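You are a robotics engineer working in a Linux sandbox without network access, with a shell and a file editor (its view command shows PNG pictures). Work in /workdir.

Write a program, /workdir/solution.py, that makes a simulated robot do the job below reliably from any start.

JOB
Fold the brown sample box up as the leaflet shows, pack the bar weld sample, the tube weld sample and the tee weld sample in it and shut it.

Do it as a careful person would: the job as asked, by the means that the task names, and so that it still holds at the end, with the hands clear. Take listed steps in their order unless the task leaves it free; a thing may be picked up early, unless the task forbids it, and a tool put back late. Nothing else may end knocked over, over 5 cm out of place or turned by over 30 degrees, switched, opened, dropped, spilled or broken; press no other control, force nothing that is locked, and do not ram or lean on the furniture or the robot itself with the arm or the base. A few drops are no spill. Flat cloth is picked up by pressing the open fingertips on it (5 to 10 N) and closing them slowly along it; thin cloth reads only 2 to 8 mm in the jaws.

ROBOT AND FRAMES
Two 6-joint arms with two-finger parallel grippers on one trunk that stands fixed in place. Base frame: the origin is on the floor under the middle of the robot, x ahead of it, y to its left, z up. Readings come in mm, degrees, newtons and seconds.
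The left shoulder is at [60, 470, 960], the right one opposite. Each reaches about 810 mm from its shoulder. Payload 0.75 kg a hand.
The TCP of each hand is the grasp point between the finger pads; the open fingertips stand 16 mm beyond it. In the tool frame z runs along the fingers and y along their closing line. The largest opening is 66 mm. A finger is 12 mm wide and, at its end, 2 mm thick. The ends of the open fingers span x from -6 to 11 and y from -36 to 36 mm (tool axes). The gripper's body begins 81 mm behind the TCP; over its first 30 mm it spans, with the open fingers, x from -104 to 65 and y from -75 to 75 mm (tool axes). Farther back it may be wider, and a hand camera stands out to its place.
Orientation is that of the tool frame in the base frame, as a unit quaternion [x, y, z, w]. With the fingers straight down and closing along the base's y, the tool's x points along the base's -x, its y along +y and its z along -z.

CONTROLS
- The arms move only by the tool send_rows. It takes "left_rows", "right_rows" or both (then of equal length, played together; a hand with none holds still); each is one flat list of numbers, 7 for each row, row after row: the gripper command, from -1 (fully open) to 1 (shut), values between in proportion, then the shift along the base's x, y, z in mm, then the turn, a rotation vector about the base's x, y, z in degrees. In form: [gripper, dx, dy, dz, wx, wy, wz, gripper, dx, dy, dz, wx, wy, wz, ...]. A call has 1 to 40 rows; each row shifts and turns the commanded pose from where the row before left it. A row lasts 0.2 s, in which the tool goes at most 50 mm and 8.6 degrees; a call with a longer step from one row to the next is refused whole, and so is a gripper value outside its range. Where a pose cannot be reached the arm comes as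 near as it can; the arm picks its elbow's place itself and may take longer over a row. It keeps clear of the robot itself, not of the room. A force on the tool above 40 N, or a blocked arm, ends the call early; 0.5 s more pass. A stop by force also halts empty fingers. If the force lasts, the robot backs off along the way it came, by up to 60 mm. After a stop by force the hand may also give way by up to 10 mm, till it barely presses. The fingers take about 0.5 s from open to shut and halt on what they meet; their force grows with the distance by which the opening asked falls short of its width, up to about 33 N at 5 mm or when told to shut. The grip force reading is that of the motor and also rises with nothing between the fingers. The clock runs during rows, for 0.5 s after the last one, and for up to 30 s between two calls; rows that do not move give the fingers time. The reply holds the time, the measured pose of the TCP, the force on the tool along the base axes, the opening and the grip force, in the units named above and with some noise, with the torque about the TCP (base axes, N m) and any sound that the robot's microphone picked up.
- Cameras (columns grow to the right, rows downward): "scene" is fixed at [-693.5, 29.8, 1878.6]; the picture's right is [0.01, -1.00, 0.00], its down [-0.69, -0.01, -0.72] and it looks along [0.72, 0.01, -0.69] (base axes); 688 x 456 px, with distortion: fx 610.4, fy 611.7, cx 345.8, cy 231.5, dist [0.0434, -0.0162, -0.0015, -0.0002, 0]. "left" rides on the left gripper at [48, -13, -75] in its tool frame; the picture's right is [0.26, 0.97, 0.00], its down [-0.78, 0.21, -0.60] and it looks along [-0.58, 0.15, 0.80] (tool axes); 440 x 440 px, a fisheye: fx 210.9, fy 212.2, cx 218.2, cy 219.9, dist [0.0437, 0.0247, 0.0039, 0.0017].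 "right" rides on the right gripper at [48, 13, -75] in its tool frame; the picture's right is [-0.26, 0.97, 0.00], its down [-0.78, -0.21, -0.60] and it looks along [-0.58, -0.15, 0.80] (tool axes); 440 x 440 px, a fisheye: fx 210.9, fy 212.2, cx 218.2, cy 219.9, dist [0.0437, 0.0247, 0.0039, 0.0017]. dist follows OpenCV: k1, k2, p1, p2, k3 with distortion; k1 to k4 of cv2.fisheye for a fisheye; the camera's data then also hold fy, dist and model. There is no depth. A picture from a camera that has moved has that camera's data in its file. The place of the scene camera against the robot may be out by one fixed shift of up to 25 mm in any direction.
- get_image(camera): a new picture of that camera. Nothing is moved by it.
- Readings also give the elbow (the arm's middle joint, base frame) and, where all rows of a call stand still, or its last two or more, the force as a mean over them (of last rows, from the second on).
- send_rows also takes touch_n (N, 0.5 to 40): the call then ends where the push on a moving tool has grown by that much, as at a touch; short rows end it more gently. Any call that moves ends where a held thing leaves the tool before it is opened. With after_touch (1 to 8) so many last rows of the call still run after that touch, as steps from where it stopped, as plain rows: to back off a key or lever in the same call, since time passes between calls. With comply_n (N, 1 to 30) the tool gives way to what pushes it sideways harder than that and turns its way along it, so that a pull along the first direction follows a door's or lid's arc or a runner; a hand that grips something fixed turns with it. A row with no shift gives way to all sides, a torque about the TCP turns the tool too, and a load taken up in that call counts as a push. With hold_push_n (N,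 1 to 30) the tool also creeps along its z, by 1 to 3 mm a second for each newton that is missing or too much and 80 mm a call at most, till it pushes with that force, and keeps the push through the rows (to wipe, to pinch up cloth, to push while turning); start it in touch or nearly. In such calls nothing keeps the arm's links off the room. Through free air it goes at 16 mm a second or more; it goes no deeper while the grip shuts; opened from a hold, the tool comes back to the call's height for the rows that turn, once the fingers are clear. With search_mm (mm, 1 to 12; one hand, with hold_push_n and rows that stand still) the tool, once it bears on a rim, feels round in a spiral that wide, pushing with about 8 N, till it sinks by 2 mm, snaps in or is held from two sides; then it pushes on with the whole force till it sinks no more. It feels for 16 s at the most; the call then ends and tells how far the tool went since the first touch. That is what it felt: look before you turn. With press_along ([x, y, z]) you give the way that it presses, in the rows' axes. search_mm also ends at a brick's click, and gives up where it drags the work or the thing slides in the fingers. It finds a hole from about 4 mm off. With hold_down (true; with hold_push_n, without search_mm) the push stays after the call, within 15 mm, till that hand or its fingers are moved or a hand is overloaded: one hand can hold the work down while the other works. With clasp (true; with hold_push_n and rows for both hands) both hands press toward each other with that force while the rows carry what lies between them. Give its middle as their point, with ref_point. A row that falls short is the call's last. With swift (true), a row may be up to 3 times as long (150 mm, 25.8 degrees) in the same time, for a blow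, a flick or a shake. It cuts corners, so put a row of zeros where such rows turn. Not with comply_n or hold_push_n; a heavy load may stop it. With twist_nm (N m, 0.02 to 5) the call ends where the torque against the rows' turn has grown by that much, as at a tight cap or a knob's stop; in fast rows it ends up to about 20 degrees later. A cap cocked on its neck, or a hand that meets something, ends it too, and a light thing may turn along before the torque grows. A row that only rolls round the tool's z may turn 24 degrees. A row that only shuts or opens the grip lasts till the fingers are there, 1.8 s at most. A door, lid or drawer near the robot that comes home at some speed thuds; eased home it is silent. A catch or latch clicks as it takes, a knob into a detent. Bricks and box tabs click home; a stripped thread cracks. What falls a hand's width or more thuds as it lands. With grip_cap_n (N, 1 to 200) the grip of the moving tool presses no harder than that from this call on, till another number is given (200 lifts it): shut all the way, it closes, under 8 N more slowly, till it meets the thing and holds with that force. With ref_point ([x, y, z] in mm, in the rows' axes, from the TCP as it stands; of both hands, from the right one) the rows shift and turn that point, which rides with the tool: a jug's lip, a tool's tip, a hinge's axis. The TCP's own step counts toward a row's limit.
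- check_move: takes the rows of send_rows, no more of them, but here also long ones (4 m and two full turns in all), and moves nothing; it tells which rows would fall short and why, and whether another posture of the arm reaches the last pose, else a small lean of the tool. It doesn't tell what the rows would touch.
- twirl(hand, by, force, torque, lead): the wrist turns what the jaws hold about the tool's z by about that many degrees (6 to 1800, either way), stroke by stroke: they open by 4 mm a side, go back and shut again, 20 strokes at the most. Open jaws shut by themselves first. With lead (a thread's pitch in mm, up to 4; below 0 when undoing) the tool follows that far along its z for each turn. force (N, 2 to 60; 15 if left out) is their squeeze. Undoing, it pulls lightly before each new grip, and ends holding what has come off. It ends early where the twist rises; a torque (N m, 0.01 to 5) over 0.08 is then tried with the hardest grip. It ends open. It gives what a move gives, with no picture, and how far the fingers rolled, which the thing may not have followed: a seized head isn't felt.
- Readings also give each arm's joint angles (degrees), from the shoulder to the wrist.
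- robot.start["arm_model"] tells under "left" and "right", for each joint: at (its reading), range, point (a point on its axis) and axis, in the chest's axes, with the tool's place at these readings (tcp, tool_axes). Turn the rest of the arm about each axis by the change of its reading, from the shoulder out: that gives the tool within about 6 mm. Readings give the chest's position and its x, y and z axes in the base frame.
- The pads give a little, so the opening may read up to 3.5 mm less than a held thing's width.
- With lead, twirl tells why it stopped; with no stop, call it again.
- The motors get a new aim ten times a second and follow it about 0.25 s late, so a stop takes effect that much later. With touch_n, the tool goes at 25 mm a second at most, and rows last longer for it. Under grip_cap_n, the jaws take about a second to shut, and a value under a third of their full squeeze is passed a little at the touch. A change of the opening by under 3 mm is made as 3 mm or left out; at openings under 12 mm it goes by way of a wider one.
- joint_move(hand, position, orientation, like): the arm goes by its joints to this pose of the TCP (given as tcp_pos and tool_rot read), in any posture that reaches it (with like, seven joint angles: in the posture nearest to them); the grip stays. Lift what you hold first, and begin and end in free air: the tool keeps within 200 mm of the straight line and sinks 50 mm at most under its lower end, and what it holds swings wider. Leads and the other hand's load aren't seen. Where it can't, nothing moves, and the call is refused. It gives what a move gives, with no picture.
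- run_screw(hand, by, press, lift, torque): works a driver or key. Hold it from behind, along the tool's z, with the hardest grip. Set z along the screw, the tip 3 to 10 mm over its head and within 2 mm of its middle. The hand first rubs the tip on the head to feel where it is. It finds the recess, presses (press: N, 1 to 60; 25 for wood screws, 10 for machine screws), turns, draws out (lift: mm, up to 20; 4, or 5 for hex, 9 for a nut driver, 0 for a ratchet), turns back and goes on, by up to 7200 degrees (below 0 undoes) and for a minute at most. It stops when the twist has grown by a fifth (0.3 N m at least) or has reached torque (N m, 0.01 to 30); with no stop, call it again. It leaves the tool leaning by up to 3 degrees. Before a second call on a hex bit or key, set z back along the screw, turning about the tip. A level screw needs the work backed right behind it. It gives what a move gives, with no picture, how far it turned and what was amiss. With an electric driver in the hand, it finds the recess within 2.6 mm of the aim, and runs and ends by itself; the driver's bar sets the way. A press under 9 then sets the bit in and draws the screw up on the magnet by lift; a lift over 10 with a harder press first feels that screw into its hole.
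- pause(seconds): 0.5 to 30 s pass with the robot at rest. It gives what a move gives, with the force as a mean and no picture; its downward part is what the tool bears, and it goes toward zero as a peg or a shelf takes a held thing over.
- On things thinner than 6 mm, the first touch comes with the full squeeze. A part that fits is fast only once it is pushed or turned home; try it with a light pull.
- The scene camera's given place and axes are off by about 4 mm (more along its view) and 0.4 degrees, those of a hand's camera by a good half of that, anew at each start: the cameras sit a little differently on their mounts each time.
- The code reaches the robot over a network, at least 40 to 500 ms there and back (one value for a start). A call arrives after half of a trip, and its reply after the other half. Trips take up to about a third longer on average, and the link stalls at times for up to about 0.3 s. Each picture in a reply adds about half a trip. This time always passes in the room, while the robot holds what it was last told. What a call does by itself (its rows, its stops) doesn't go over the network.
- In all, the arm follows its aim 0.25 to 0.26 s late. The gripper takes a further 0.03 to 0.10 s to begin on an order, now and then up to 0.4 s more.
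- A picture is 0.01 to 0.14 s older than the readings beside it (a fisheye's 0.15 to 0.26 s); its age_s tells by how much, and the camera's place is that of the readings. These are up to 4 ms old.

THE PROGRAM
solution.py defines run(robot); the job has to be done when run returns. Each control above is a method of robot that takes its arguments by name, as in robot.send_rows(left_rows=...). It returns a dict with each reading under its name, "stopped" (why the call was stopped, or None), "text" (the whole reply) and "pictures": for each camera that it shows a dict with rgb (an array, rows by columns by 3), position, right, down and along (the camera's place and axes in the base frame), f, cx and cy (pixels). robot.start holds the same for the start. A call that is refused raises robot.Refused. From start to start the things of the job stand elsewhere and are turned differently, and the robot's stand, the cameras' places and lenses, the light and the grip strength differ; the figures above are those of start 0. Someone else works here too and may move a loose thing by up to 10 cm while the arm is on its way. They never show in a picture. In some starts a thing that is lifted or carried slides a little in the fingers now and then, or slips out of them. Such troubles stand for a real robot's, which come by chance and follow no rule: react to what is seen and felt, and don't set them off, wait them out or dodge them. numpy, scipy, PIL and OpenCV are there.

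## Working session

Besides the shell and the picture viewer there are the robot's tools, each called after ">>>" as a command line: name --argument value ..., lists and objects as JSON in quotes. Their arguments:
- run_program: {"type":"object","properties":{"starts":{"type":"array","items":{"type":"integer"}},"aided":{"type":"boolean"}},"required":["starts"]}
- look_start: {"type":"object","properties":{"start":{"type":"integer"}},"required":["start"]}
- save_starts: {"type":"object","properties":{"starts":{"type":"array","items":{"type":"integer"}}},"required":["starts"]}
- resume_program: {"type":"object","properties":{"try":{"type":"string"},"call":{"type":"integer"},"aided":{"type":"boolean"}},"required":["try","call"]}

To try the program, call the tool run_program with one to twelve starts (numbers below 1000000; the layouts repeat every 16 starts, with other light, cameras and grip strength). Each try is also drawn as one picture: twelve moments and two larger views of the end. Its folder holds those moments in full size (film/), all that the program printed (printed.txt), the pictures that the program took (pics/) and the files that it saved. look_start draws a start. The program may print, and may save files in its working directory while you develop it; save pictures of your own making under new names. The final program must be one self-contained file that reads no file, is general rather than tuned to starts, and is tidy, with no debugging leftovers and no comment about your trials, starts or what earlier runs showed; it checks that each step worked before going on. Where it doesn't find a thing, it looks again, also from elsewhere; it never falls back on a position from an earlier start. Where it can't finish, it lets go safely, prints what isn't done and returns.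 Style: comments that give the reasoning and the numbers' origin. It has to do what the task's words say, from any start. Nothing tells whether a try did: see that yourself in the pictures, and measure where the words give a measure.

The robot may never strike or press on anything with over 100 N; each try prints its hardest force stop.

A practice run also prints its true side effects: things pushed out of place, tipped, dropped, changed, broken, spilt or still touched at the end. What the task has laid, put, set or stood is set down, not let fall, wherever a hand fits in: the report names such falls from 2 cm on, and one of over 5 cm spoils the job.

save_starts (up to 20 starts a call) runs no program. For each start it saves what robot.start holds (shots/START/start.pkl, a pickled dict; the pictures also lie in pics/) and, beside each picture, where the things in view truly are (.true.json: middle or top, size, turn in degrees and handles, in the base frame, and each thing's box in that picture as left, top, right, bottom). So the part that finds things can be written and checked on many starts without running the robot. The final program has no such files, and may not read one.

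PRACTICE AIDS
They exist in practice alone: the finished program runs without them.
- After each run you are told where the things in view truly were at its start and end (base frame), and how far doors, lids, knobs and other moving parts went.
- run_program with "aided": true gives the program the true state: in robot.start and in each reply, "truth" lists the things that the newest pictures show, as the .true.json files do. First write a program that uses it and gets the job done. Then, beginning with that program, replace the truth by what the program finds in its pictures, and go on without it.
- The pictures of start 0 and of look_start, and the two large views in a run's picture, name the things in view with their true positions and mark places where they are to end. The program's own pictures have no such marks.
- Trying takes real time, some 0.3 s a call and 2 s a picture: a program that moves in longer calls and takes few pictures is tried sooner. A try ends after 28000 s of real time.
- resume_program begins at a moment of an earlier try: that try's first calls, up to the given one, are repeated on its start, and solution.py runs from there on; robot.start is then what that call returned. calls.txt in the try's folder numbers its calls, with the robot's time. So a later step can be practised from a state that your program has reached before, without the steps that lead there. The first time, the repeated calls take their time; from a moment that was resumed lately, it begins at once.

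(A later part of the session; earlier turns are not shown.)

```bash
cd /workdir && ls && cat cfg.txt && cat build.sh && cat solution.py && wc -l src/* && cat dv.py
```

```text
__pycache__
an1.py
an2.py
an3.py
an4.py
build.sh
cfg.txt
dev.py
dv.py
e1.py
ed.py
exp.py
fake.py
fk.py
hc.py
hue.py
kin.py
lib.py
maps
maps.py
mo.py
o
old
ops.py
pics
pv.py
runs
s
sb.py
sheet.py
shots
sol.py
solution.py
src
st.py
start0
stub.py
sv.py
sv2.py
tv.py
tv2.py
tv3.py
v
056_start11
#!/bin/bash
cd /workdir; cat src/[1-8]_*.py > sol.py; python3 -c "import sol" && wc -l sol.py
import sys; sys.path.insert(0,'/workdir')
def run(robot):
    import dv; dv.run(robot)
   146 src/1_geometry.py
   191 src/2_arm.py
   141 src/3_box.py
   320 src/4_vision.py
   167 src/5_bench.py
   181 src/6_planner.py
   703 src/7_steps.py
   309 src/8_job.py
  2158 total
"""Development harness: logs against the truth, saves states for resume. Not part of the final program."""
import os; os.environ['OMP_NUM_THREADS']=os.environ['OPENBLAS_NUM_THREADS']='1'
import pickle,glob,traceback,time,sys,numpy as np,cv2
cv2.setNumThreads(1)
import sol; from sol import *
OUT=open('out.txt','w'); TR=open('trace.txt','w')
def say(*a): print(*a,file=OUT,flush=True); print('#',*a,file=TR,flush=True)
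NAME=lambda n:n.replace('brown sample box ','').replace('brown sample ','').replace('lid wing','wing').replace('lid flap','flap')
AB=lambda n:''.join(w[0] for w in n.split()) if ' ' in n else n
f0=lambda v:','.join(f'{x:.0f}' for x in v); f1=lambda v:','.join(f'{x:.1f}' for x in v)
class Proxy:
    def __init__(s,r): s.r=r; s.start=r.start; s.Refused=r.Refused; s.n=0; s.T={}; s.shown={}; s.job=None; s.time=0; s.note(r.start); s.pics=[]; s.servo=[]
    def note(s,r):
        s.time=r.get('time',s.time)
        for t in r.get('truth') or []: s.T[NAME(t['name'])]=t
    def true(s): return {n:t['now'] for n,t in s.T.items() if 'now' in t}
    def place(s): b=s.T['box']; return vec(*b['centre'][:2],b['yaw'])
    def diff(s):
        if 'box' not in s.T: return ''
        v={AB(n):round(a) for n,a in s.true().items()}; b=s.T['box']; v['@']=f0(s.place())+(f"t{b['tilt']}" if b['tilt'] else '')
        v.update({n[:3]:f0([*t['centre'],t['yaw']]) for n,t in s.T.items() if 'weld' in n or n=='leaflet'})
        ch={k:a for k,a in v.items() if (a!=s.shown.get(k) if isinstance(a,str) else abs(a-s.shown.get(k,0))>1)}; s.shown.update(ch)
        return ' '.join(f'{k}={a}' for k,a in ch.items())
    def __getattr__(s,f):
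        def call(**kw):
            r=getattr(s.r,f)(**kw); s.n+=1; s.note(r); fr=sys._getframe(1); names=[]
            while fr and len(names)<2:
                if fr.f_code.co_name not in ('move','send','play','wait','picture','w','call'): names.append(fr.f_code.co_name+(f':{fr.f_lineno}' if not names else ''))
                fr=fr.f_back
            L=f'{s.n} '+names[0]
            if f=='send_rows':
                h='left' if 'left_rows' in kw else 'right'; a=s.job.arms[h]; s.job.link.readings=r; B=turn(Z,s.job.tracker.place()[2])
                L+=f" {h[0]} e{f0((forward(h,a.joints())[0]-a.aimed().tip)@B)} F{f0(vec(*r[h+'_wrist_force'])@B)} g{r[h+'_finger_gap']}"
                s.servo.append((h,a.aim.copy(),inverse(h,a.told[0]+a.told[1]@TIP,a.told[1])+a.offsets,a.joints(),a.push.copy(),a.lead.copy(),a.bias.copy(),names[0],vec(*r[h+'_wrist_force'])))
            if f=='get_image': s.pics.append((s.n,kw['camera'],r['pictures'][kw['camera']],dict(s.T),pickle.dumps(s.job.tracker.__dict__))); L+=f' pic{len(s.pics)-1}'
            ex=[l[:170] for l in r['text'].split('\n') if l.startswith('heard') or 'out of reach' in l]+([r['stopped'][:80]] if r['stopped'] else [])
            print(L,*ex,s.diff(),file=TR,flush=True)
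            if ex and not(r['stopped'] and 'left the tool' in r['stopped']): print(' ',s.n,*ex,file=OUT,flush=True)
            return r
        return call
def wrapm(cls,name,before=None,after=None):
    f=getattr(cls,name)
    def w(self,*a,**k):
        if before: before(self,*a)
        r=f(self,*a,**k)
        if after: after(self,r,*a)
        return r
    setattr(cls,name,w)
KEEP=('tries','bends','graspable','packed','start')
def run(robot):
    P=Proxy(robot); S={}; resumed=robot.start['time']>0.5
    if resumed:
        d=open('/workdir/cfg.txt').read().split(); old={}
        for f in [f for k in d for f in glob.glob(f'/workdir/runs/{k}*/states.pkl')]: old.update({(f,n):v for n,v in pickle.load(open(f,'rb')).items()})
        key=min(old,key=lambda k:abs(old[k]['time']-robot.start['time'])+norm(vec(*old[k]['readings']['left_tcp_pos'])-robot.start['left_tcp_pos'])); st=old[key]; P.start=st['start']; P.n=key[1]; P.T={**st['T'],**P.T}; say('resume',key,st['time'],robot.start['time'])
    job=P.job=Job(P); total=len(job.steps); start=P.start
    def dump():
        pickle.dump(S,open('states.pkl','wb')); pickle.dump(P.servo,open('servo.pkl','wb')); pickle.dump((job.mounts,P.pics),open('pics.pkl','wb'))
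    def errs():
        if 'box' not in P.T: return f'@{f0(job.tracker.place())} '+' '.join(f'{AB(n)}={a:.0f}' for n,a in job.tracker.angles().items() if abs(a)>5)
        e=job.tracker.place()-P.place(); e[2]=wrap(e[2]); e[:2]=e[:2]@turn(Z,P.place()[2])[:2,:2]; A=job.tracker.angles(); st=job.steps[0] if job.steps else None
        mine=[getattr(st,'name','')]+{Latch:['front wall','wall top','inner wall'],BendBack:['back wall'],Shut:['back wall','lid']}.get(type(st),[])
        return f'@{f0(P.place())} e{f0(e)} '+' '.join(f'{AB(n)}={a:.0f}({A[n]-a:+.0f})' for n,a in P.true().items() if n in mine or abs(A[n]-a)>7)
    def save(step):
        if hasattr(sol,'STOP') and sol.STOP(step): raise KeyboardInterrupt
        S[P.n]=dict(time=P.time,T=dict(P.T),start={**start,'pictures':{k:{**v,'rgb':0} for k,v in start['pictures'].items()}},readings={k:v for k,v in job.link.readings.items() if k!='pictures'},tracker=pickle.dumps(job.tracker.__dict__),
            bench=(job.bench.inside.astype('f2'),job.bench.standing.astype('f2'),[tuple(x) for x in job.bench.samples]),arms=pickle.dumps({h:{k:v for k,v in a.__dict__.items() if k!='link'} for h,a in job.arms.items()}),busy=job.busy,left=len(job.steps),
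            step={k:(v-1 if k=='tries' else pickle.loads(pickle.dumps(v))) for k,v in step.__dict__.items() if k in KEEP}); dump()
        say(f"[{P.n}] {P.time:.0f}s {AB(getattr(step,'name',type(step).__name__))}#{step.tries}")
    for cls in (Fold,RaiseFront,TurnEar,Latch,BendBack,Pack,Shut): wrapm(cls,'act',before=save)
    wrapm(Arm,'order',after=lambda s,r,*a:setattr(s,'told',r[1:]))
    wrapm(Job,'look',after=lambda s,r,*a:say('  look',P.n,errs()))
    wrapm(Job,'confirm',after=lambda s,r,*a:print('#  confirm',errs(),file=TR,flush=True))
    wrapm(Tracker,'observe',after=lambda s,r,v,*a:r or say('  unexplained',P.n,a))
    wrapm(Planner,'first_leg',after=lambda s,r,*a:say(f'  move {r[0].side[0]} {f0(job.tracker.place())} > {f0(r[1][-1])}'))
    wrapm(Job,'arrange',after=lambda s,r,need,*a:print('#  hands',[(h.arm.side[0],f0(h.way.origin),int(h.way.flip[0])) for h in r if hasattr(h.way,'origin')],f'{s.margins(need).max():.0f}',file=TR,flush=True))
    def surveyed(s,r):
        say('survey',P.n,errs(),f'h{s.tracker.height():.1f}',f1(s.arms['left'].offsets),f1(s.arms['right'].offsets),[f0([*k.centre,k.heading,k.length,k.width]) for k in s.bench.samples],[n[:3]+f0([*t['centre'][:2],t['yaw']]) for n,t in P.T.items() if 'weld' in n])
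    wrapm(Job,'survey',after=surveyed); sol.print=lambda t:(say('!',P.n,t),print(t))
    if resumed:
        job.tracker.__dict__.update(pickle.loads(st['tracker'])); b=job.bench=Bench.__new__(Bench); b.tracker=job.tracker; b.inside,b.standing=(x.astype('f4') for x in st['bench'][:2]); b.set_samples([Sample(*x) for x in st['bench'][2]])
        for h,d in pickle.loads(st['arms']).items(): job.arms[h].__dict__.update(d)
        job.link.readings=st['readings']; job.busy=st['busy']; job.steps=job.steps[-st['left']:]; job.steps[0].__dict__.update(st['step']); job.survey=lambda:None
    if os.path.exists('/workdir/tweak.py'): exec(open('/workdir/tweak.py').read(),{**vars(sol),'sol':sol,'job':job,'P':P,'say':say})
    try: job.run()
    except KeyboardInterrupt: say('stop')
    except Exception: say(traceback.format_exc()[-900:])
    finally: dump(); say('end',P.n,f'{P.time:.0f}s cpu{time.process_time():.0f}',' '.join(f'{AB(n)}={a:.0f}' for n,a in P.true().items()))
```

```bash
cd /workdir && cat src/7_steps*
```

```text
# ------------------------------------------------------------- hands on card

FLOOR_X, FLOOR_Y = PANEL["floor"].outline[0]


def across(u, z, lean=0, gap=0, finger=0, push=(0, 0), opening=None):
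    """A pose with the jaws across a crease: u inward from it, z up, the body leaning inward.

    (u, z) is the inner fingertip's place for finger 1, the outer one's for -1
    and else their middle, with the tips gap apart; opening is what the jaws
    are told, where that differs.
    """
    tool = tool_axes(vec(0, -sin(lean), -cos(lean)), vec(0, -cos(lean), sin(lean)))
    return Pose(vec(0, u, z) + tool[:, 1] * finger * gap / 2, tool,
                gap if opening is None else opening, vec(0, *push))


def backed(pose, distance):
    return lifted(pose, -pose.tool[:, 2] * distance)


def crease_frame(name, along=0):
    """Origin and heading of the frame of across() for a crease that lies on the bench."""
    panel = PANEL[name]
    heading = atan2(panel.outward[0], -panel.outward[1])
    return panel.hinge * (1, 1, 0) + turn(Z, heading) @ X * along, heading


def on_panel(radius, angle, outside=0, hinge=(0, CARD / 2)):
    """(u, z) of a point on a panel folded up by an angle, or some mm outside it."""
    return hinge + radius * vec(-cos(angle), sin(angle)) - outside * vec(sin(angle), cos(angle))


class Hand:
    """An arm at work in the frame of a way."""

    def __init__(self, job, way):
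        self.job, self.way, self.arm = job, way, job.arms[way.side]

    def world(self, pose, place=None):
        x, y, yaw = self.job.tracker.place() if place is None else place
        return moved(self.way.in_box(pose), vec(x, y, self.job.tracker.height() + self.arm.rise), turn(Z, yaw))

    def play(self, *poses, **options):
        self.arm.play(*map(self.world, poses), **options)

    def come(self, hover, pose, check=True):
        """Go to a pose by way of another, from which the box is looked at once more."""
        self.job.travel(self.arm, self.world(hover), rest=2 * check)
        if check:
            self.job.confirm(self.arm)
        self.play(pose, pace=18)
        self.arm.trim()

    def feel_height(self):
        """The hand is pressed down on the flat card, so what it is off its aim is an error in height."""
        self.arm.rise = np.clip(self.arm.rise + self.arm.error()[2], -4, 4)

    def follow(self):
        """The hand has taken the box along to where it now is; move the frame there too."""
        self.job.tracker.mean[ORIGIN][:2] += self.arm.error()[:2]

    def grip(self, pose, what):
        self.play(pose._replace(gap=0), least=3)
        self.check_grip(what)

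    def check_grip(self, what):
        # Card reads about 2 mm between the pads, empty jaws 0.
        if not 0.8 < self.arm.opening() < 7:
            raise Setback(f"the jaws did not get the {what}")

    def let_go(self, gap, distance):
        pose = self.arm.aimed()._replace(gap=gap, push=NO_FORCE)
        self.arm.play(pose, least=3, cap=FULL_GRIP)
        self.arm.play(backed(pose, distance))

    def hold_down(self, pose, force):
        self.come(lifted(pose, 70 * Z), lifted(pose, 8 * Z))
        self.play(pose._replace(push=-force * Z), least=3)


def wall_grip(angle):
    return across(*on_panel(24, angle), max(angle, 60) - 90, 26)


def box_grips(angles):
    """Ways to move the box, and whether they can turn it: by a side wall once one stands."""
    walls = [name for name in ("left side", "right side") if angles[name] > 45]
    if walls:
        return [way for name in walls for along in (-45, 0, 45)
                for way in ways([wall_grip(angles[name])], *crease_frame(name, along))], True
    return [way for y in (0, 205) for heading in (0, 90)
            for way in ways([across(0, CARD, gap=OPEN)], vec(0, y, 0), heading)], False


def carry(hand, path):
    pose = hand.way.keys[0]
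    hand.come(backed(pose, 55), pose)
    hand.grip(pose, "side wall")
    hand.job.tracker.may_have_moved()
    hand.arm.play(*(hand.world(pose._replace(gap=0), place) for place in path), rest=1)
    hand.job.tracker.mean[PLACE] = path[-1]
    hand.let_go(20, 55)


def drag(hand, path):
    """Slide the flat blank under the open fingertips; pads hold on card better than the bench does."""
    pose, press = hand.way.keys[0], 12
    hand.come(lifted(pose, 80 * Z), lifted(pose, 4 * Z))
    hand.play(pose._replace(push=-press * Z), least=3)
    hand.job.tracker.may_have_moved()
    poses = [hand.world(pose, place) for place in path]
    tips = [hand.arm.aimed().tip] + [p.tip for p in poses]
    hand.arm.play(*(p._replace(push=press * (0.35 * unit(p.tip - before) - Z))
                    for p, before in zip(poses, tips)), rest=1)
    hand.job.tracker.mean[PLACE] = path[-1]
    hand.arm.play(lifted(poses[-1], 3 * Z), least=2)
    hand.arm.play(lifted(poses[-1], 60 * Z))


# ---------------------------------------------------------------- the steps

def spring_back(peak):
    """The angle that a crease keeps after some seconds at a peak angle, as measured."""
    return 0.66 * peak - 8.4


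class Step:
    """A part of the job.  The job calls act() and looks, until done() or out of patience."""

    patience = 6

    def __init__(self, job, title, *creases):
        self.job, self.title, self.creases, self.tries = job, title, creases, 0

    def angle(self, name):
        return self.job.tracker.angles()[name]

    def close(self):
        """Called once the step has been seen to be done."""


class Raise(Step):
    """Lift a panel that lies on the bench, with one hand.

    The inner fingertip pins the card just inside the crease, the outer one
    closes on the panel's edge, and the hand rolls about the inner tip.
    """

    patience = 10
    # On a flat panel the pinning tip slides if the squeeze is much over half the press.
    # Pushing inward, by less than the bench's friction holds, takes load off it.
    SQUEEZE, INWARD = 10, 0.33

    def __init__(self, job, name, span, goal, spots):
        super().__init__(job, f"fold up the {name}", name)
        self.name, self.span, self.goal = name, span, goal
        # The outer tip is to be on the bench and the inner one, with most of the load, on the card.
        self.level = -atan2(0.8 * CARD, span + 12)
        keys = [self.pin(4, lean, span + 4, up=up) for lean, up in ((-3, 90), (-3, 0), (25, 0), (48, 0))]
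        self.pinching = alone(way for along in spots for way in ways(keys, *crease_frame(name, along)))

    def pin(self, u, lean, gap, opening=None, press=0, up=0):
        return across(u, CARD + up + 2 * max(0, sin(lean)), lean, gap, 1, (self.INWARD * press, -press), opening)

    def approach(self, hand, pose):
        hand.come(lifted(pose, 90 * Z), pose)

    def pinch(self, top):
        hand, = self.job.arrange(self.pinching)
        arm, start = hand.arm, self.angle(self.name)
        flat, span = start < 6, self.span * cos(start) + CARD * sin(start)
        wide, least_gap = min(OPEN, span + 12), span - 14

        def both_down(u, push=(0, 0), opening=None, up=0):
            return across(u, CARD / 2 + up, self.level, wide, 0, push, opening)

        self.approach(hand, both_down(-span / 2, up=5))
        self.job.tracker.expect(nudged=[name for name in HINGES if self.name in lineage(name) and WIDTH[name] > 10])
        hand.play(both_down(-span / 2, (0, -12)), least=3)
        hand.feel_height()
        # The outer tip tends to stay put on the bench, so closing draws the hand outward.
        middle = -span / 2 - 2.5
        hand.play(both_down(-span / 2, (0, -18)), both_down(middle, (18 * self.INWARD, -18), span - 8),
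                  least=3, cap=self.SQUEEZE if flat else 14)
        hand.follow()
        pivot, closed, lean = middle + (arm.opening() + PAD_GIVE) / 2, arm.opening(), self.level

        def roll(last, press):
            gap, first = arm.opening() + PAD_GIVE, -arm.push[2]
            hand.play(*(self.pin(pivot, lean + (last - lean) * t, gap, least_gap, first + (press - first) * t)
                        for t in steps((last - lean) / 5.5)))
            return last

        if flat and closed < span - 5:
            self.level += 0.9  # the inner tip was not down on the card
        else:
            lean = roll(20, 18)
            if flat and arm.opening() < span - 9:
                self.level += -0.8 if closed > span + 3 else 0.6  # a tip has slipped: the outer one, or the inner
            else:
                lean = roll(top, 12)
                self.job.tracker.expect({self.name: spring_back(min(90, start + top + 4))})
                self.job.link.wait(4)
        # A leaning tip that is pressed into the crease sticks there; unloaded and set upright it comes free.
        hand.play(self.pin(pivot, lean, arm.opening() + PAD_GIVE, least_gap, 2), least=2)
        hand.play(self.pin(pivot, lean, min(OPEN, arm.opening() + 12), up=1), least=3, cap=FULL_GRIP)
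        upright = self.pin(pivot, min(lean, 6), OPEN)
        hand.play(upright._replace(push=-4 * Z), backed(upright, 8), backed(upright, 80))


class Fold(Raise):
    """Fold a panel until it stays about upright: raise it, take it by its faces and overbend it."""

    DEPTH = 14     # of the grip; the rest of the panel must clear the jaws when bent over
    STEEPEST = 42  # lean at which the hand's body still clears the far wall
    HALF = 98      # a peak that leaves a side steep enough to turn the box by

    def __init__(self, job, name, goal=80, peak=148, width=None, spots=(0, -25, 25)):
        super().__init__(job, name, WIDTH[name], goal, spots)
        self.width, self.peak, self.bends = width or WIDTH[name], peak, 0
        self.graspable = 17  # from this angle on the outer finger fits under the edge
        self.bending, self.half_bending = (self.ways_to_bend(top, spots) for top in (peak, self.HALF))

    def ways_to_bend(self, peak, spots):
        keys = [backed(self.entry(20), 45), self.entry(20)]
        keys += [self.held(angle) for angle in np.linspace(85, min(peak, 90 + self.STEEPEST), 3)]
        return alone(way for along in spots for way in ways(keys, *crease_frame(self.name, along)))

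    def entry(self, angle):
        first = max(angle, 60)
        u, z = on_panel(-self.DEPTH, first, (angle - first) / 20, on_panel(self.width, angle))
        return across(u, max(z, 7.5), first - 90, 26)

    def held(self, angle):
        # Past the steepest lean the panel turns on between the jaws and pries them apart.
        askew = max(0, angle - 90 - self.STEEPEST)
        # Pressing down keeps the box from sliding away under the crease's spring.
        return across(*on_panel(self.width - self.DEPTH, angle, -self.DEPTH * sin(askew) / 2), angle - 90 - askew,
                      push=(0, -np.interp(angle, (70, 110, 150), (0, 9, 11))))

    def done(self):
        return self.angle(self.name) >= self.goal - (8 if self.bends >= 3 else 0)

    def needs(self):
        return [self.pinching, self.bending][int(self.angle(self.name) >= self.graspable):]

    def act(self):
        if self.angle(self.name) < self.graspable:
            self.pinch(48)
            return
        try:
            self.overbend(self.peak + 5 * bool(self.bends), self.bending)
        except OutOfReach:
            if box_grips(self.job.tracker.angles())[1]:
                raise
            self.overbend(self.HALF, self.half_bending)

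    def overbend(self, peak, need):
        hand, = self.job.arrange(need)
        start, last = self.angle(self.name), min(peak, 90 + self.STEEPEST)
        entry, first = self.entry(start), max(start, 60)
        hand.come(backed(entry, 45), entry)
        self.job.tracker.expect({self.name: start})
        self.graspable = min(start + 10, 55)  # should this grip miss, raise the panel further first
        hand.play(entry._replace(gap=0), least=3)
        hand.play(self.held(first), least=1 + (first - start) / 10)
        hand.check_grip(self.name)
        self.bends += peak >= self.peak
        hand.play(*(self.held(first + (last - first) * t) for t in steps(10)))
        if peak > last:
            hand.play(*(self.held(last + (peak - last) * t) for t in steps(5)), cap=8)
        self.job.link.wait(5)
        hand.play(*(self.held(angle)._replace(push=NO_FORCE)
                    for angle in np.linspace(peak, spring_back(peak), 11)[1:]))
        hand.check_grip(self.name)
        self.job.tracker.assume({self.name: spring_back(peak) - 3}, 5)
        # A side's ears meet the bench while it is bent over, and stay splayed by this much.
        self.job.tracker.assume({panel.name: -8 * (peak > 130) for panel in PANELS if panel.parent == self.name}, 1.5)
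        hand.let_go(20, 45)


class RaiseFront(Raise):
    """Raise the front wall till a finger fits under it, pinching it by the inner wall's foot."""

    # The outer tip must not slip up the inner wall, which would only fold over.
    SQUEEZE, INWARD = 14, 0.15

    def __init__(self, job):
        super().__init__(job, "front wall", WIDTH["front wall"] + WIDTH["wall top"] + CARD / 2, 19, [0])

    def done(self):
        return self.angle(self.name) >= self.goal

    def needs(self):
        return [self.pinching]

    def approach(self, hand, pose):
        # The inner wall's top edge overhangs its foot, so the hand comes down farther out.
        super().approach(hand, lifted(pose, -14 * Y))
        hand.play(pose, least=3)
        hand.arm.trim()

    def act(self):
        self.pinch(48 - max(0, self.angle(self.name)) / 2)


class TurnEar(Step):
    """Turn an ear in by its top edge, while the other hand holds the box down."""

    PEAK = 148

    def __init__(self, job, side, end):
        self.wall, self.name = f"{side} side", f"{side} {end} ear"
        self.sign = vec(1 if side == "right" else -1, 1 if end == "back" else -1, 1)
        self.corner = vec(FLOOR_X, abs(PANEL[self.name].hinge[1]), CARD / 2) * self.sign
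        super().__init__(job, f"turn in the {self.name}", self.name)
        keys = [backed(self.pose(85, -10, 26), 50)] + [self.pose(85, angle) for angle in (-10, 40, 95, self.PEAK)]
        holds = [way for x, y, heading in ((-62, -162, 0), (62, -162, 0), (0, 245, 180))
                 for swing, lean in ((0, 0), (0, -42), (-55, -42), (55, -42))
                 for way in ways([across(0, CARD, lean)], vec(x, y, 0), heading + swing)]
        self.need = together(ways(keys), holds)

    def pose(self, wall, angle, gap=0):
        up, out = vec(self.sign[0] * cos(wall), 0, sin(wall)), Y * self.sign[1]
        swing = turn(up * self.sign.prod(), angle)
        return Pose(self.corner + 25 * up + swing @ out * 36, swing @ tool_axes(-up, np.cross(up, out)), gap)

    def done(self):
        return self.angle(self.name) >= 70

    def needs(self):
        return [self.need]

    def act(self):
        hand, holder = self.job.arrange(self.need)
        holder.hold_down(holder.way.keys[0], 18)
        wall, start = self.angle(self.wall), self.angle(self.name)
        entry = self.pose(wall, start, 30)
        hand.come(backed(entry, 50), entry)
< truncated lines 342-385 >
...max(z, 9), push=push)

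    def before(self, angle):
        return lifted(self.under(angle, 9), -30 * Y)

    @staticmethod
    def top(z, force=0):
        return across(22, z, -60, push=(force / 4, -force))

    def done(self):
        return self.angle("front wall") > 78 and self.angle("wall top") + self.angle("inner wall") > 160

    def close(self):
        self.job.tracker.lock(self.LATCHED | {f"{side} {part}": 89.5 for side in SIDES for part in ("side", "front ear")})

    def needs(self):
        return [self.need]

    def act(self):
        pusher, pincher = self.job.arrange(self.need)
        hold, start = self.hold(np.sign(pincher.way.origin[0])), self.angle("front wall")
        pincher.hold_down(hold, 20)
        pusher.come(backed(self.before(start), 50), self.before(start), check=False)
        self.job.tracker.expect(self.LATCHED, self.SPRUNG, {name: self.angle(name) for name in self.SPRUNG},
                                nudged=("left side", "right side"))
        pusher.play(self.under(start, 9), pace=10)
        pusher.play(*(self.under(angle, 4, (3, 0)) for angle in start + (90 - start) * steps(10)), rest=2)
        pusher.play(self.pushing(-3, 28, 29, (3, -2)), least=6)
        pusher.play(self.pushing(-3, 28, 29, (2, -14)), least=3, rest=2)

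        pincher.play(lifted(hold, 70 * Z), self.OVER)
        pincher.arm.trim()
        pincher.play(across(13, 22, 0, 31), across(8, 16.5, 3, 21, push=(0, -6)), pace=4, least=5)
        pincher.play(self.PINCH, least=4)
        pusher.play(self.pushing(-3, 26, 29, (3, -14)), least=3, rest=4)
        if not 7 < pincher.arm.opening() < 17:
            raise Setback("the walls did not come together")

        clear = self.pushing(-6, 30, 44)
        pusher.play(clear, least=3)
        pusher.play(backed(clear, 30), backed(self.top(68), 45))
        pusher.play(self.top(66), pace=15)
        pusher.arm.trim(1.5)
        self.press_home(pusher, pincher)
        pusher.play(self.top(62), backed(self.top(75), 50))
        pincher.let_go(34, 65)

    def press_home(self, pusher, pincher):
        clicks = self.job.link.clicks
        pusher.play(self.top(56), least=2)
        # A light pinch that is pushed down slides on the front wall and drags the inner one along.
        for squeeze, drag_down in ((8, 10), (12, 16), (15, 21)):
            pinch = self.PINCH._replace(push=-drag_down * Z)
            pincher.play(pinch, least=3, cap=squeeze)
            for force in (15, 25, 30, 33):
                if force > -pusher.arm.push[2] and pusher.arm.force() < 33:  # the robot stops at 40 N
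                    pusher.play(self.top(53, force), least=3, firm=True, rest=1)
            self.job.link.wait(6)
            pincher.play(pinch._replace(gap=16), least=3, rest=2, cap=FULL_GRIP)
            if self.job.link.clicks > clicks:
                break


class BendBack(Step):
    """Crease the back wall by tipping the finished tray over it, the lid lying on the bench."""

    PEAK = 92

    def __init__(self, job):
        super().__init__(job, "fold up the back wall", "back wall")
        swept = Shape(dict.fromkeys(HINGES, 0) | {"back wall": 20}).cloud()[FACE_POINTS[:, 1] > FLOOR_Y]
        self.need = alone(way for x in (-FLOOR_X, FLOOR_X) for way in ways(
            [backed(self.pose(0, 24), 60)] + [self.pose(angle) for angle in (0, 45, self.PEAK)],
            vec(x, FLOOR_Y, 0), cloud=swept))

    @staticmethod
    def pose(angle, gap=0, press=0):
        # The hand starts leaning back by half the swing, and so ends leaning forward by as much.
        swing = turn(-X, angle)
        return Pose(CARD / 2 * Z + swing @ vec(0, -56.5, 18.5), swing @ turn(X, 42) @ tool_axes(-Z, X),
                    gap, -press * Z)

    def done(self):
        return self.angle("back wall") > 25

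    def needs(self):
        return [self.need]

    def act(self):
        hand, = self.job.arrange(self.need)
        entry = self.pose(0, 24)
        hand.come(backed(entry, 60), entry)
        hand.grip(entry, "side wall")
        self.job.tracker.expect({"back wall": 38}, {"back wall": 10}, nudged=["lid"])
        hand.play(*(self.pose(self.PEAK * t, press=3) for t in steps(18)))
        self.job.link.wait(5)
        hand.play(*(self.pose(self.PEAK * (1 - t)) for t in steps(16)))
        hand.let_go(18, 60)


class Shut(Step):
    """Push the lid over from behind while the other hand holds the front wall.

    The outer finger does the pushing; near the end the inner one draws the flap
    in, so that it passes behind the front wall.  The wings follow their slope.
    """

    SHUT = {"back wall": 87, "lid": 92}
    RADIUS = 125  # of the push on the lid: the open jaws then just span to the flap

    def __init__(self, job):
        super().__init__(job, "shut the lid", "back wall", "lid")
        self.start = 38
        keys = [backed(self.pose(38, outside=12), 70)] + [self.pose(angle) for angle in (38, 75, 100, 135, 156)]
        keys.append(self.pose(180, lean=-10))
        self.need = [(pusher, holder) for sign in (1, -1)
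                     for pusher in ways(keys, *crease_frame("back wall", -45 * sign))
                     for holder in ways([backed(self.holding(72), 45), self.holding(51)],
                                        *crease_frame("front wall", -55 * sign))
                     if pusher.side != holder.side]

    @staticmethod
    def holding(z, force=0):
        return across(14, z, -60, push=(0, -force))

    def pose(self, angle, gap=OPEN, lean=None, outside=CARD / 2, press=0):
        """The push on the lid when it is at an angle to the bench; the back wall rises first."""
        if lean is None:
            lean = np.interp(angle, (38, 75, 100, 135), (-35, -15, 0, 25))
        hinge = on_panel(WIDTH["back wall"], min(90, self.start + max(0, angle - self.lid_angle())))
        # A finger that leans over the lid meets its far edge before its tip does.
        outside += max(0, (WIDTH["lid"] - self.RADIUS) * sin(90 + lean - angle))
        return across(*on_panel(self.RADIUS, angle, outside, hinge), lean, gap, -1, (0, -press))

    def lid_angle(self):
        return self.start + max(0, self.angle("lid"))

    def done(self):
        return self.angle("back wall") + self.angle("lid") > 174

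    def needs(self):
        return [self.need]

    def act(self):
        hand, holder = self.job.arrange(self.need)
        self.start = self.angle("back wall")
        first = self.lid_angle()
        entry = self.pose(first, outside=12)
        swing = [self.pose(first + (142 - first) * t) for t in steps((142 - first) / 4.5) if first < 142]
        tuck = [self.pose(152), self.pose(156, 36), self.pose(162, 31), self.pose(170, 28),
                self.pose(171, 40, 12), self.pose(173, 60, 0)]
        press = self.pose(180, lean=-10, press=12)
        if swing:
            holder.come(backed(self.holding(72), 45), self.holding(64), check=False)
            holder.play(self.holding(51, 15), least=4, firm=True)
        hand.come(backed(entry, 70), entry, check=False)
        self.job.tracker.expect(self.SHUT, {"back wall": 88, "lid": 70}, {"back wall": 50, "lid": 54},
                                {"back wall": 50, "lid": 20})
        if swing:
            hand.play(*swing)
            holder.play(self.holding(57), backed(self.holding(72), 70))
            self.job.park(holder.arm)
        hand.play(*tuck[4 * (first > 160):], pace=4, least=4)
        hand.play(press, pace=3, rest=3)
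        self.job.link.wait(4)
        hand.play(lifted(press, 10 * Z), lifted(press, 80 * Z), least=3)
        self.job.link.wait(8)  # a lid that is not held by its flap creeps open meanwhile


class Pack(Step):
    """Set the samples down side by side in the tray, their long sides along its sides."""

    COUNT = 3
    SLOTS = (0, -48, 48)  # leave a finger's room beside the widest sample, 36 mm
    TIP_HEIGHT = 7        # above the tee's flange, and well down the flat bar's side
    SPREAD = 54
    patience = 14

    def __init__(self, job):
        super().__init__(job, "pack the three weld samples")
        self.packed = []  # where they lie along the tray's x

    def done(self):
        return len(self.packed) >= self.COUNT

    def grasps(self, sample):
        """(cost, side, pitch, pose) of the grasps in reach, best first.

        The hand leans to reach farther: along the sample (pitch), a little across
        it, or askew; the closing jaws turn the sample into line.
        """
        job = self.job
        trials = np.array(list(itertools.product(
            (0, 180), (0, -12, 12, -24, 24, -36, 36), (0, -10, 10, -20, 20), (0, -15, 15, -30, 30, -42, 42))))
        half, skew, roll, pitch = trials.T
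        tools = turn(Z, sample.heading + half + skew) @ turn(X, roll) @ turn(Y, pitch) @ tool_axes(-Z, Y)
        heights = np.maximum(self.TIP_HEIGHT, 2 + abs(tools[:, 2, :2]) @ (6, self.SPREAD / 2))
        tips = np.c_[np.tile(sample.centre, (len(tools), 1)), job.tracker.height() + heights]
        balls = hand_balls(tips, tools, self.SPREAD)
        everything = job.bench.samples
        job.bench.set_samples([other for other in everything if other is not sample])
        room = job.bench.room(balls, HAND_RADII)
        job.bench.set_samples(everything)
        crowded = -np.minimum(room, 5) - cloud_room(balls, HAND_RADII, job.tracker.shape().cloud()).clip(0, 10)
        found = []
        for side in SIDES:
            margin = joint_margin(inverse(side, tips, tools))
            cost = abs(trials) @ (0, 0.35, 0.5, 0.1) - np.minimum(margin, 20) + crowded
            found += [(cost[k], side, pitch[k], Pose(tips[k], tools[k], self.SPREAD))
                      for k in np.flatnonzero((margin > job.caution) & (room > -15))]
        return sorted(found, key=lambda grasp: grasp[0])

    def options(self, side, pitch, grasp):
        """Ways to set down a sample taken at a pitch; up to 15 degrees of that it can right itself."""
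        angles, found = self.job.tracker.angles() | Latch.LATCHED, []
        cloud = Shape(angles | {"back wall": max(angles["back wall"], 30)}).cloud()
        berth = Berth(side, [grasp, lifted(grasp, 68 * Z)], cloud)
        free = sorted(self.SLOTS, key=lambda x: -min([abs(x - other) for other in self.packed] + [40]))
        for x, heading, less in itertools.product(free[:self.COUNT - len(self.packed)], (90, -90), (0, 15)):
            lean = np.sign(pitch) * max(0, abs(pitch) - less)
            pose = Pose(vec(0, 0, CARD + self.TIP_HEIGHT), turn(Y, lean) @ tool_axes(-Z, Y), 34)
            way = Way(side, 1, [pose, lifted(pose, 65 * Z)], x * X, heading)
            if abs(lean) <= 30 and cloud_room(way.balls, way.radii, cloud) > -8:
                found.append((way, berth))
        return found

    def choices(self, sample):
        """For each hand and pitch that will do, the best grasp and the options to set down."""
        best = {}
        for grasp in self.grasps(sample):
            best.setdefault(grasp[1:3], grasp)
        least = min((grasp[0] for grasp in best.values()), default=0)
        return [(grasp, self.options(*grasp[1:])) for grasp in best.values() if grasp[0] < least + 20]

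    def need(self, sample):
        return [option for _, options in self.choices(sample) for option in options]

    def needs(self):
        return [need for need in map(self.need, self.job.bench.samples) if need]

    def plan(self, sample):
        """The grasp and the way to set down that do best together, where the box now lies."""
        pairs = [(grasp[0] - min(margin, 20), grasp, option[0]) for grasp, options in self.choices(sample) if options
                 for margin, option in zip(self.job.margins(options), options) if margin >= self.job.caution - 3]
        if not pairs:
            raise Setback("no hand can bring the sample to the tray")
        _, (_, side, _, pose), way = min(pairs, key=lambda pair: pair[0])
        return self.job.arms[side], pose, way

    def nearest(self, samples, point, within):
        near = [sample for sample in samples if norm(sample.centre - point) < within]
        if not near:
            raise Setback("the sample is not where it was seen")
        return min(near, key=lambda sample: norm(sample.centre - point))

    def act(self):
        job = self.job
        if not self.needs():
            job.search(len(job.bench.samples) + 1)
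            self.count_in_tray()
            return
        sample = max((s for s in job.bench.samples if self.need(s)), key=lambda s: job.margins(self.need(s)).max())
        job.arrange(self.need(sample), park=False)
        arm, pose, way = self.plan(self.nearest(job.bench.samples, sample.centre, 130))
        job.make_room(arm.side)
        # From 170 mm back the camera sees the whole sample past the fingertips.
        job.travel(arm, backed(pose, 170), rest=2)
        job.bench.spot_samples(job.picture(arm))
        sample = self.nearest(job.bench.samples, pose.tip[:2], 20)
        picker, pose, way = self.plan(sample)
        if picker is arm:
            self.fetch(arm, pose, Hand(job, way))

    def fetch(self, arm, pose, hand):
        job = self.job
        job.travel(arm, backed(pose, 50))
        arm.play(backed(pose, 25))
        arm.trim(1.5)
        held = pose._replace(tip=np.r_[pose.tip[:2], job.tracker.height() + self.TIP_HEIGHT], gap=0)
        arm.play(pose, pace=12)
        arm.play(held, least=4)
        job.bench.set_samples([s for s in job.bench.samples if norm(s.centre - pose.tip[:2]) > 20])
        self.check_load(arm)
        setting, above = (key._replace(gap=0) for key in hand.way.keys)
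        try:
            arm.play(lifted(held, 68 * Z))
            self.check_load(arm)
            job.travel(arm, hand.world(above), rest=2, lowest=60)
            self.check_load(arm)
            job.confirm(arm)
            hand.play(lifted(setting, 14 * Z), pace=15)
            arm.trim(1.5)
        except Setback:
            if arm.opening() > 1.5:
                job.travel(arm, lifted(held, 68 * Z), lowest=60)
                self.set_down(arm, held)
            raise
        self.check_load(arm)
        self.set_down(arm, hand.world(setting))
        self.packed.append(hand.way.origin[0])
        job.tracker.may_have_moved()

    @staticmethod
    def check_load(arm):
        if arm.opening() < 1.5:  # the thinnest part, the tee's web, reads over 3
            raise Setback("the sample is not in the jaws")

    @staticmethod
    def set_down(arm, pose):
        arm.play(pose._replace(push=-2 * Z), pace=5, rest=1)
        free = pose._replace(gap=max(arm.opening() + 11, 16))
        arm.play(free, least=3)
        arm.play(lifted(free, 75 * Z))

    def count_in_tray(self):
        """Note samples that have come to lie in the tray otherwise than by being set there."""
        for x in self.job.samples_in_tray():
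            if all(abs(x - other) > 18 for other in self.packed):
                self.packed.append(x)
```

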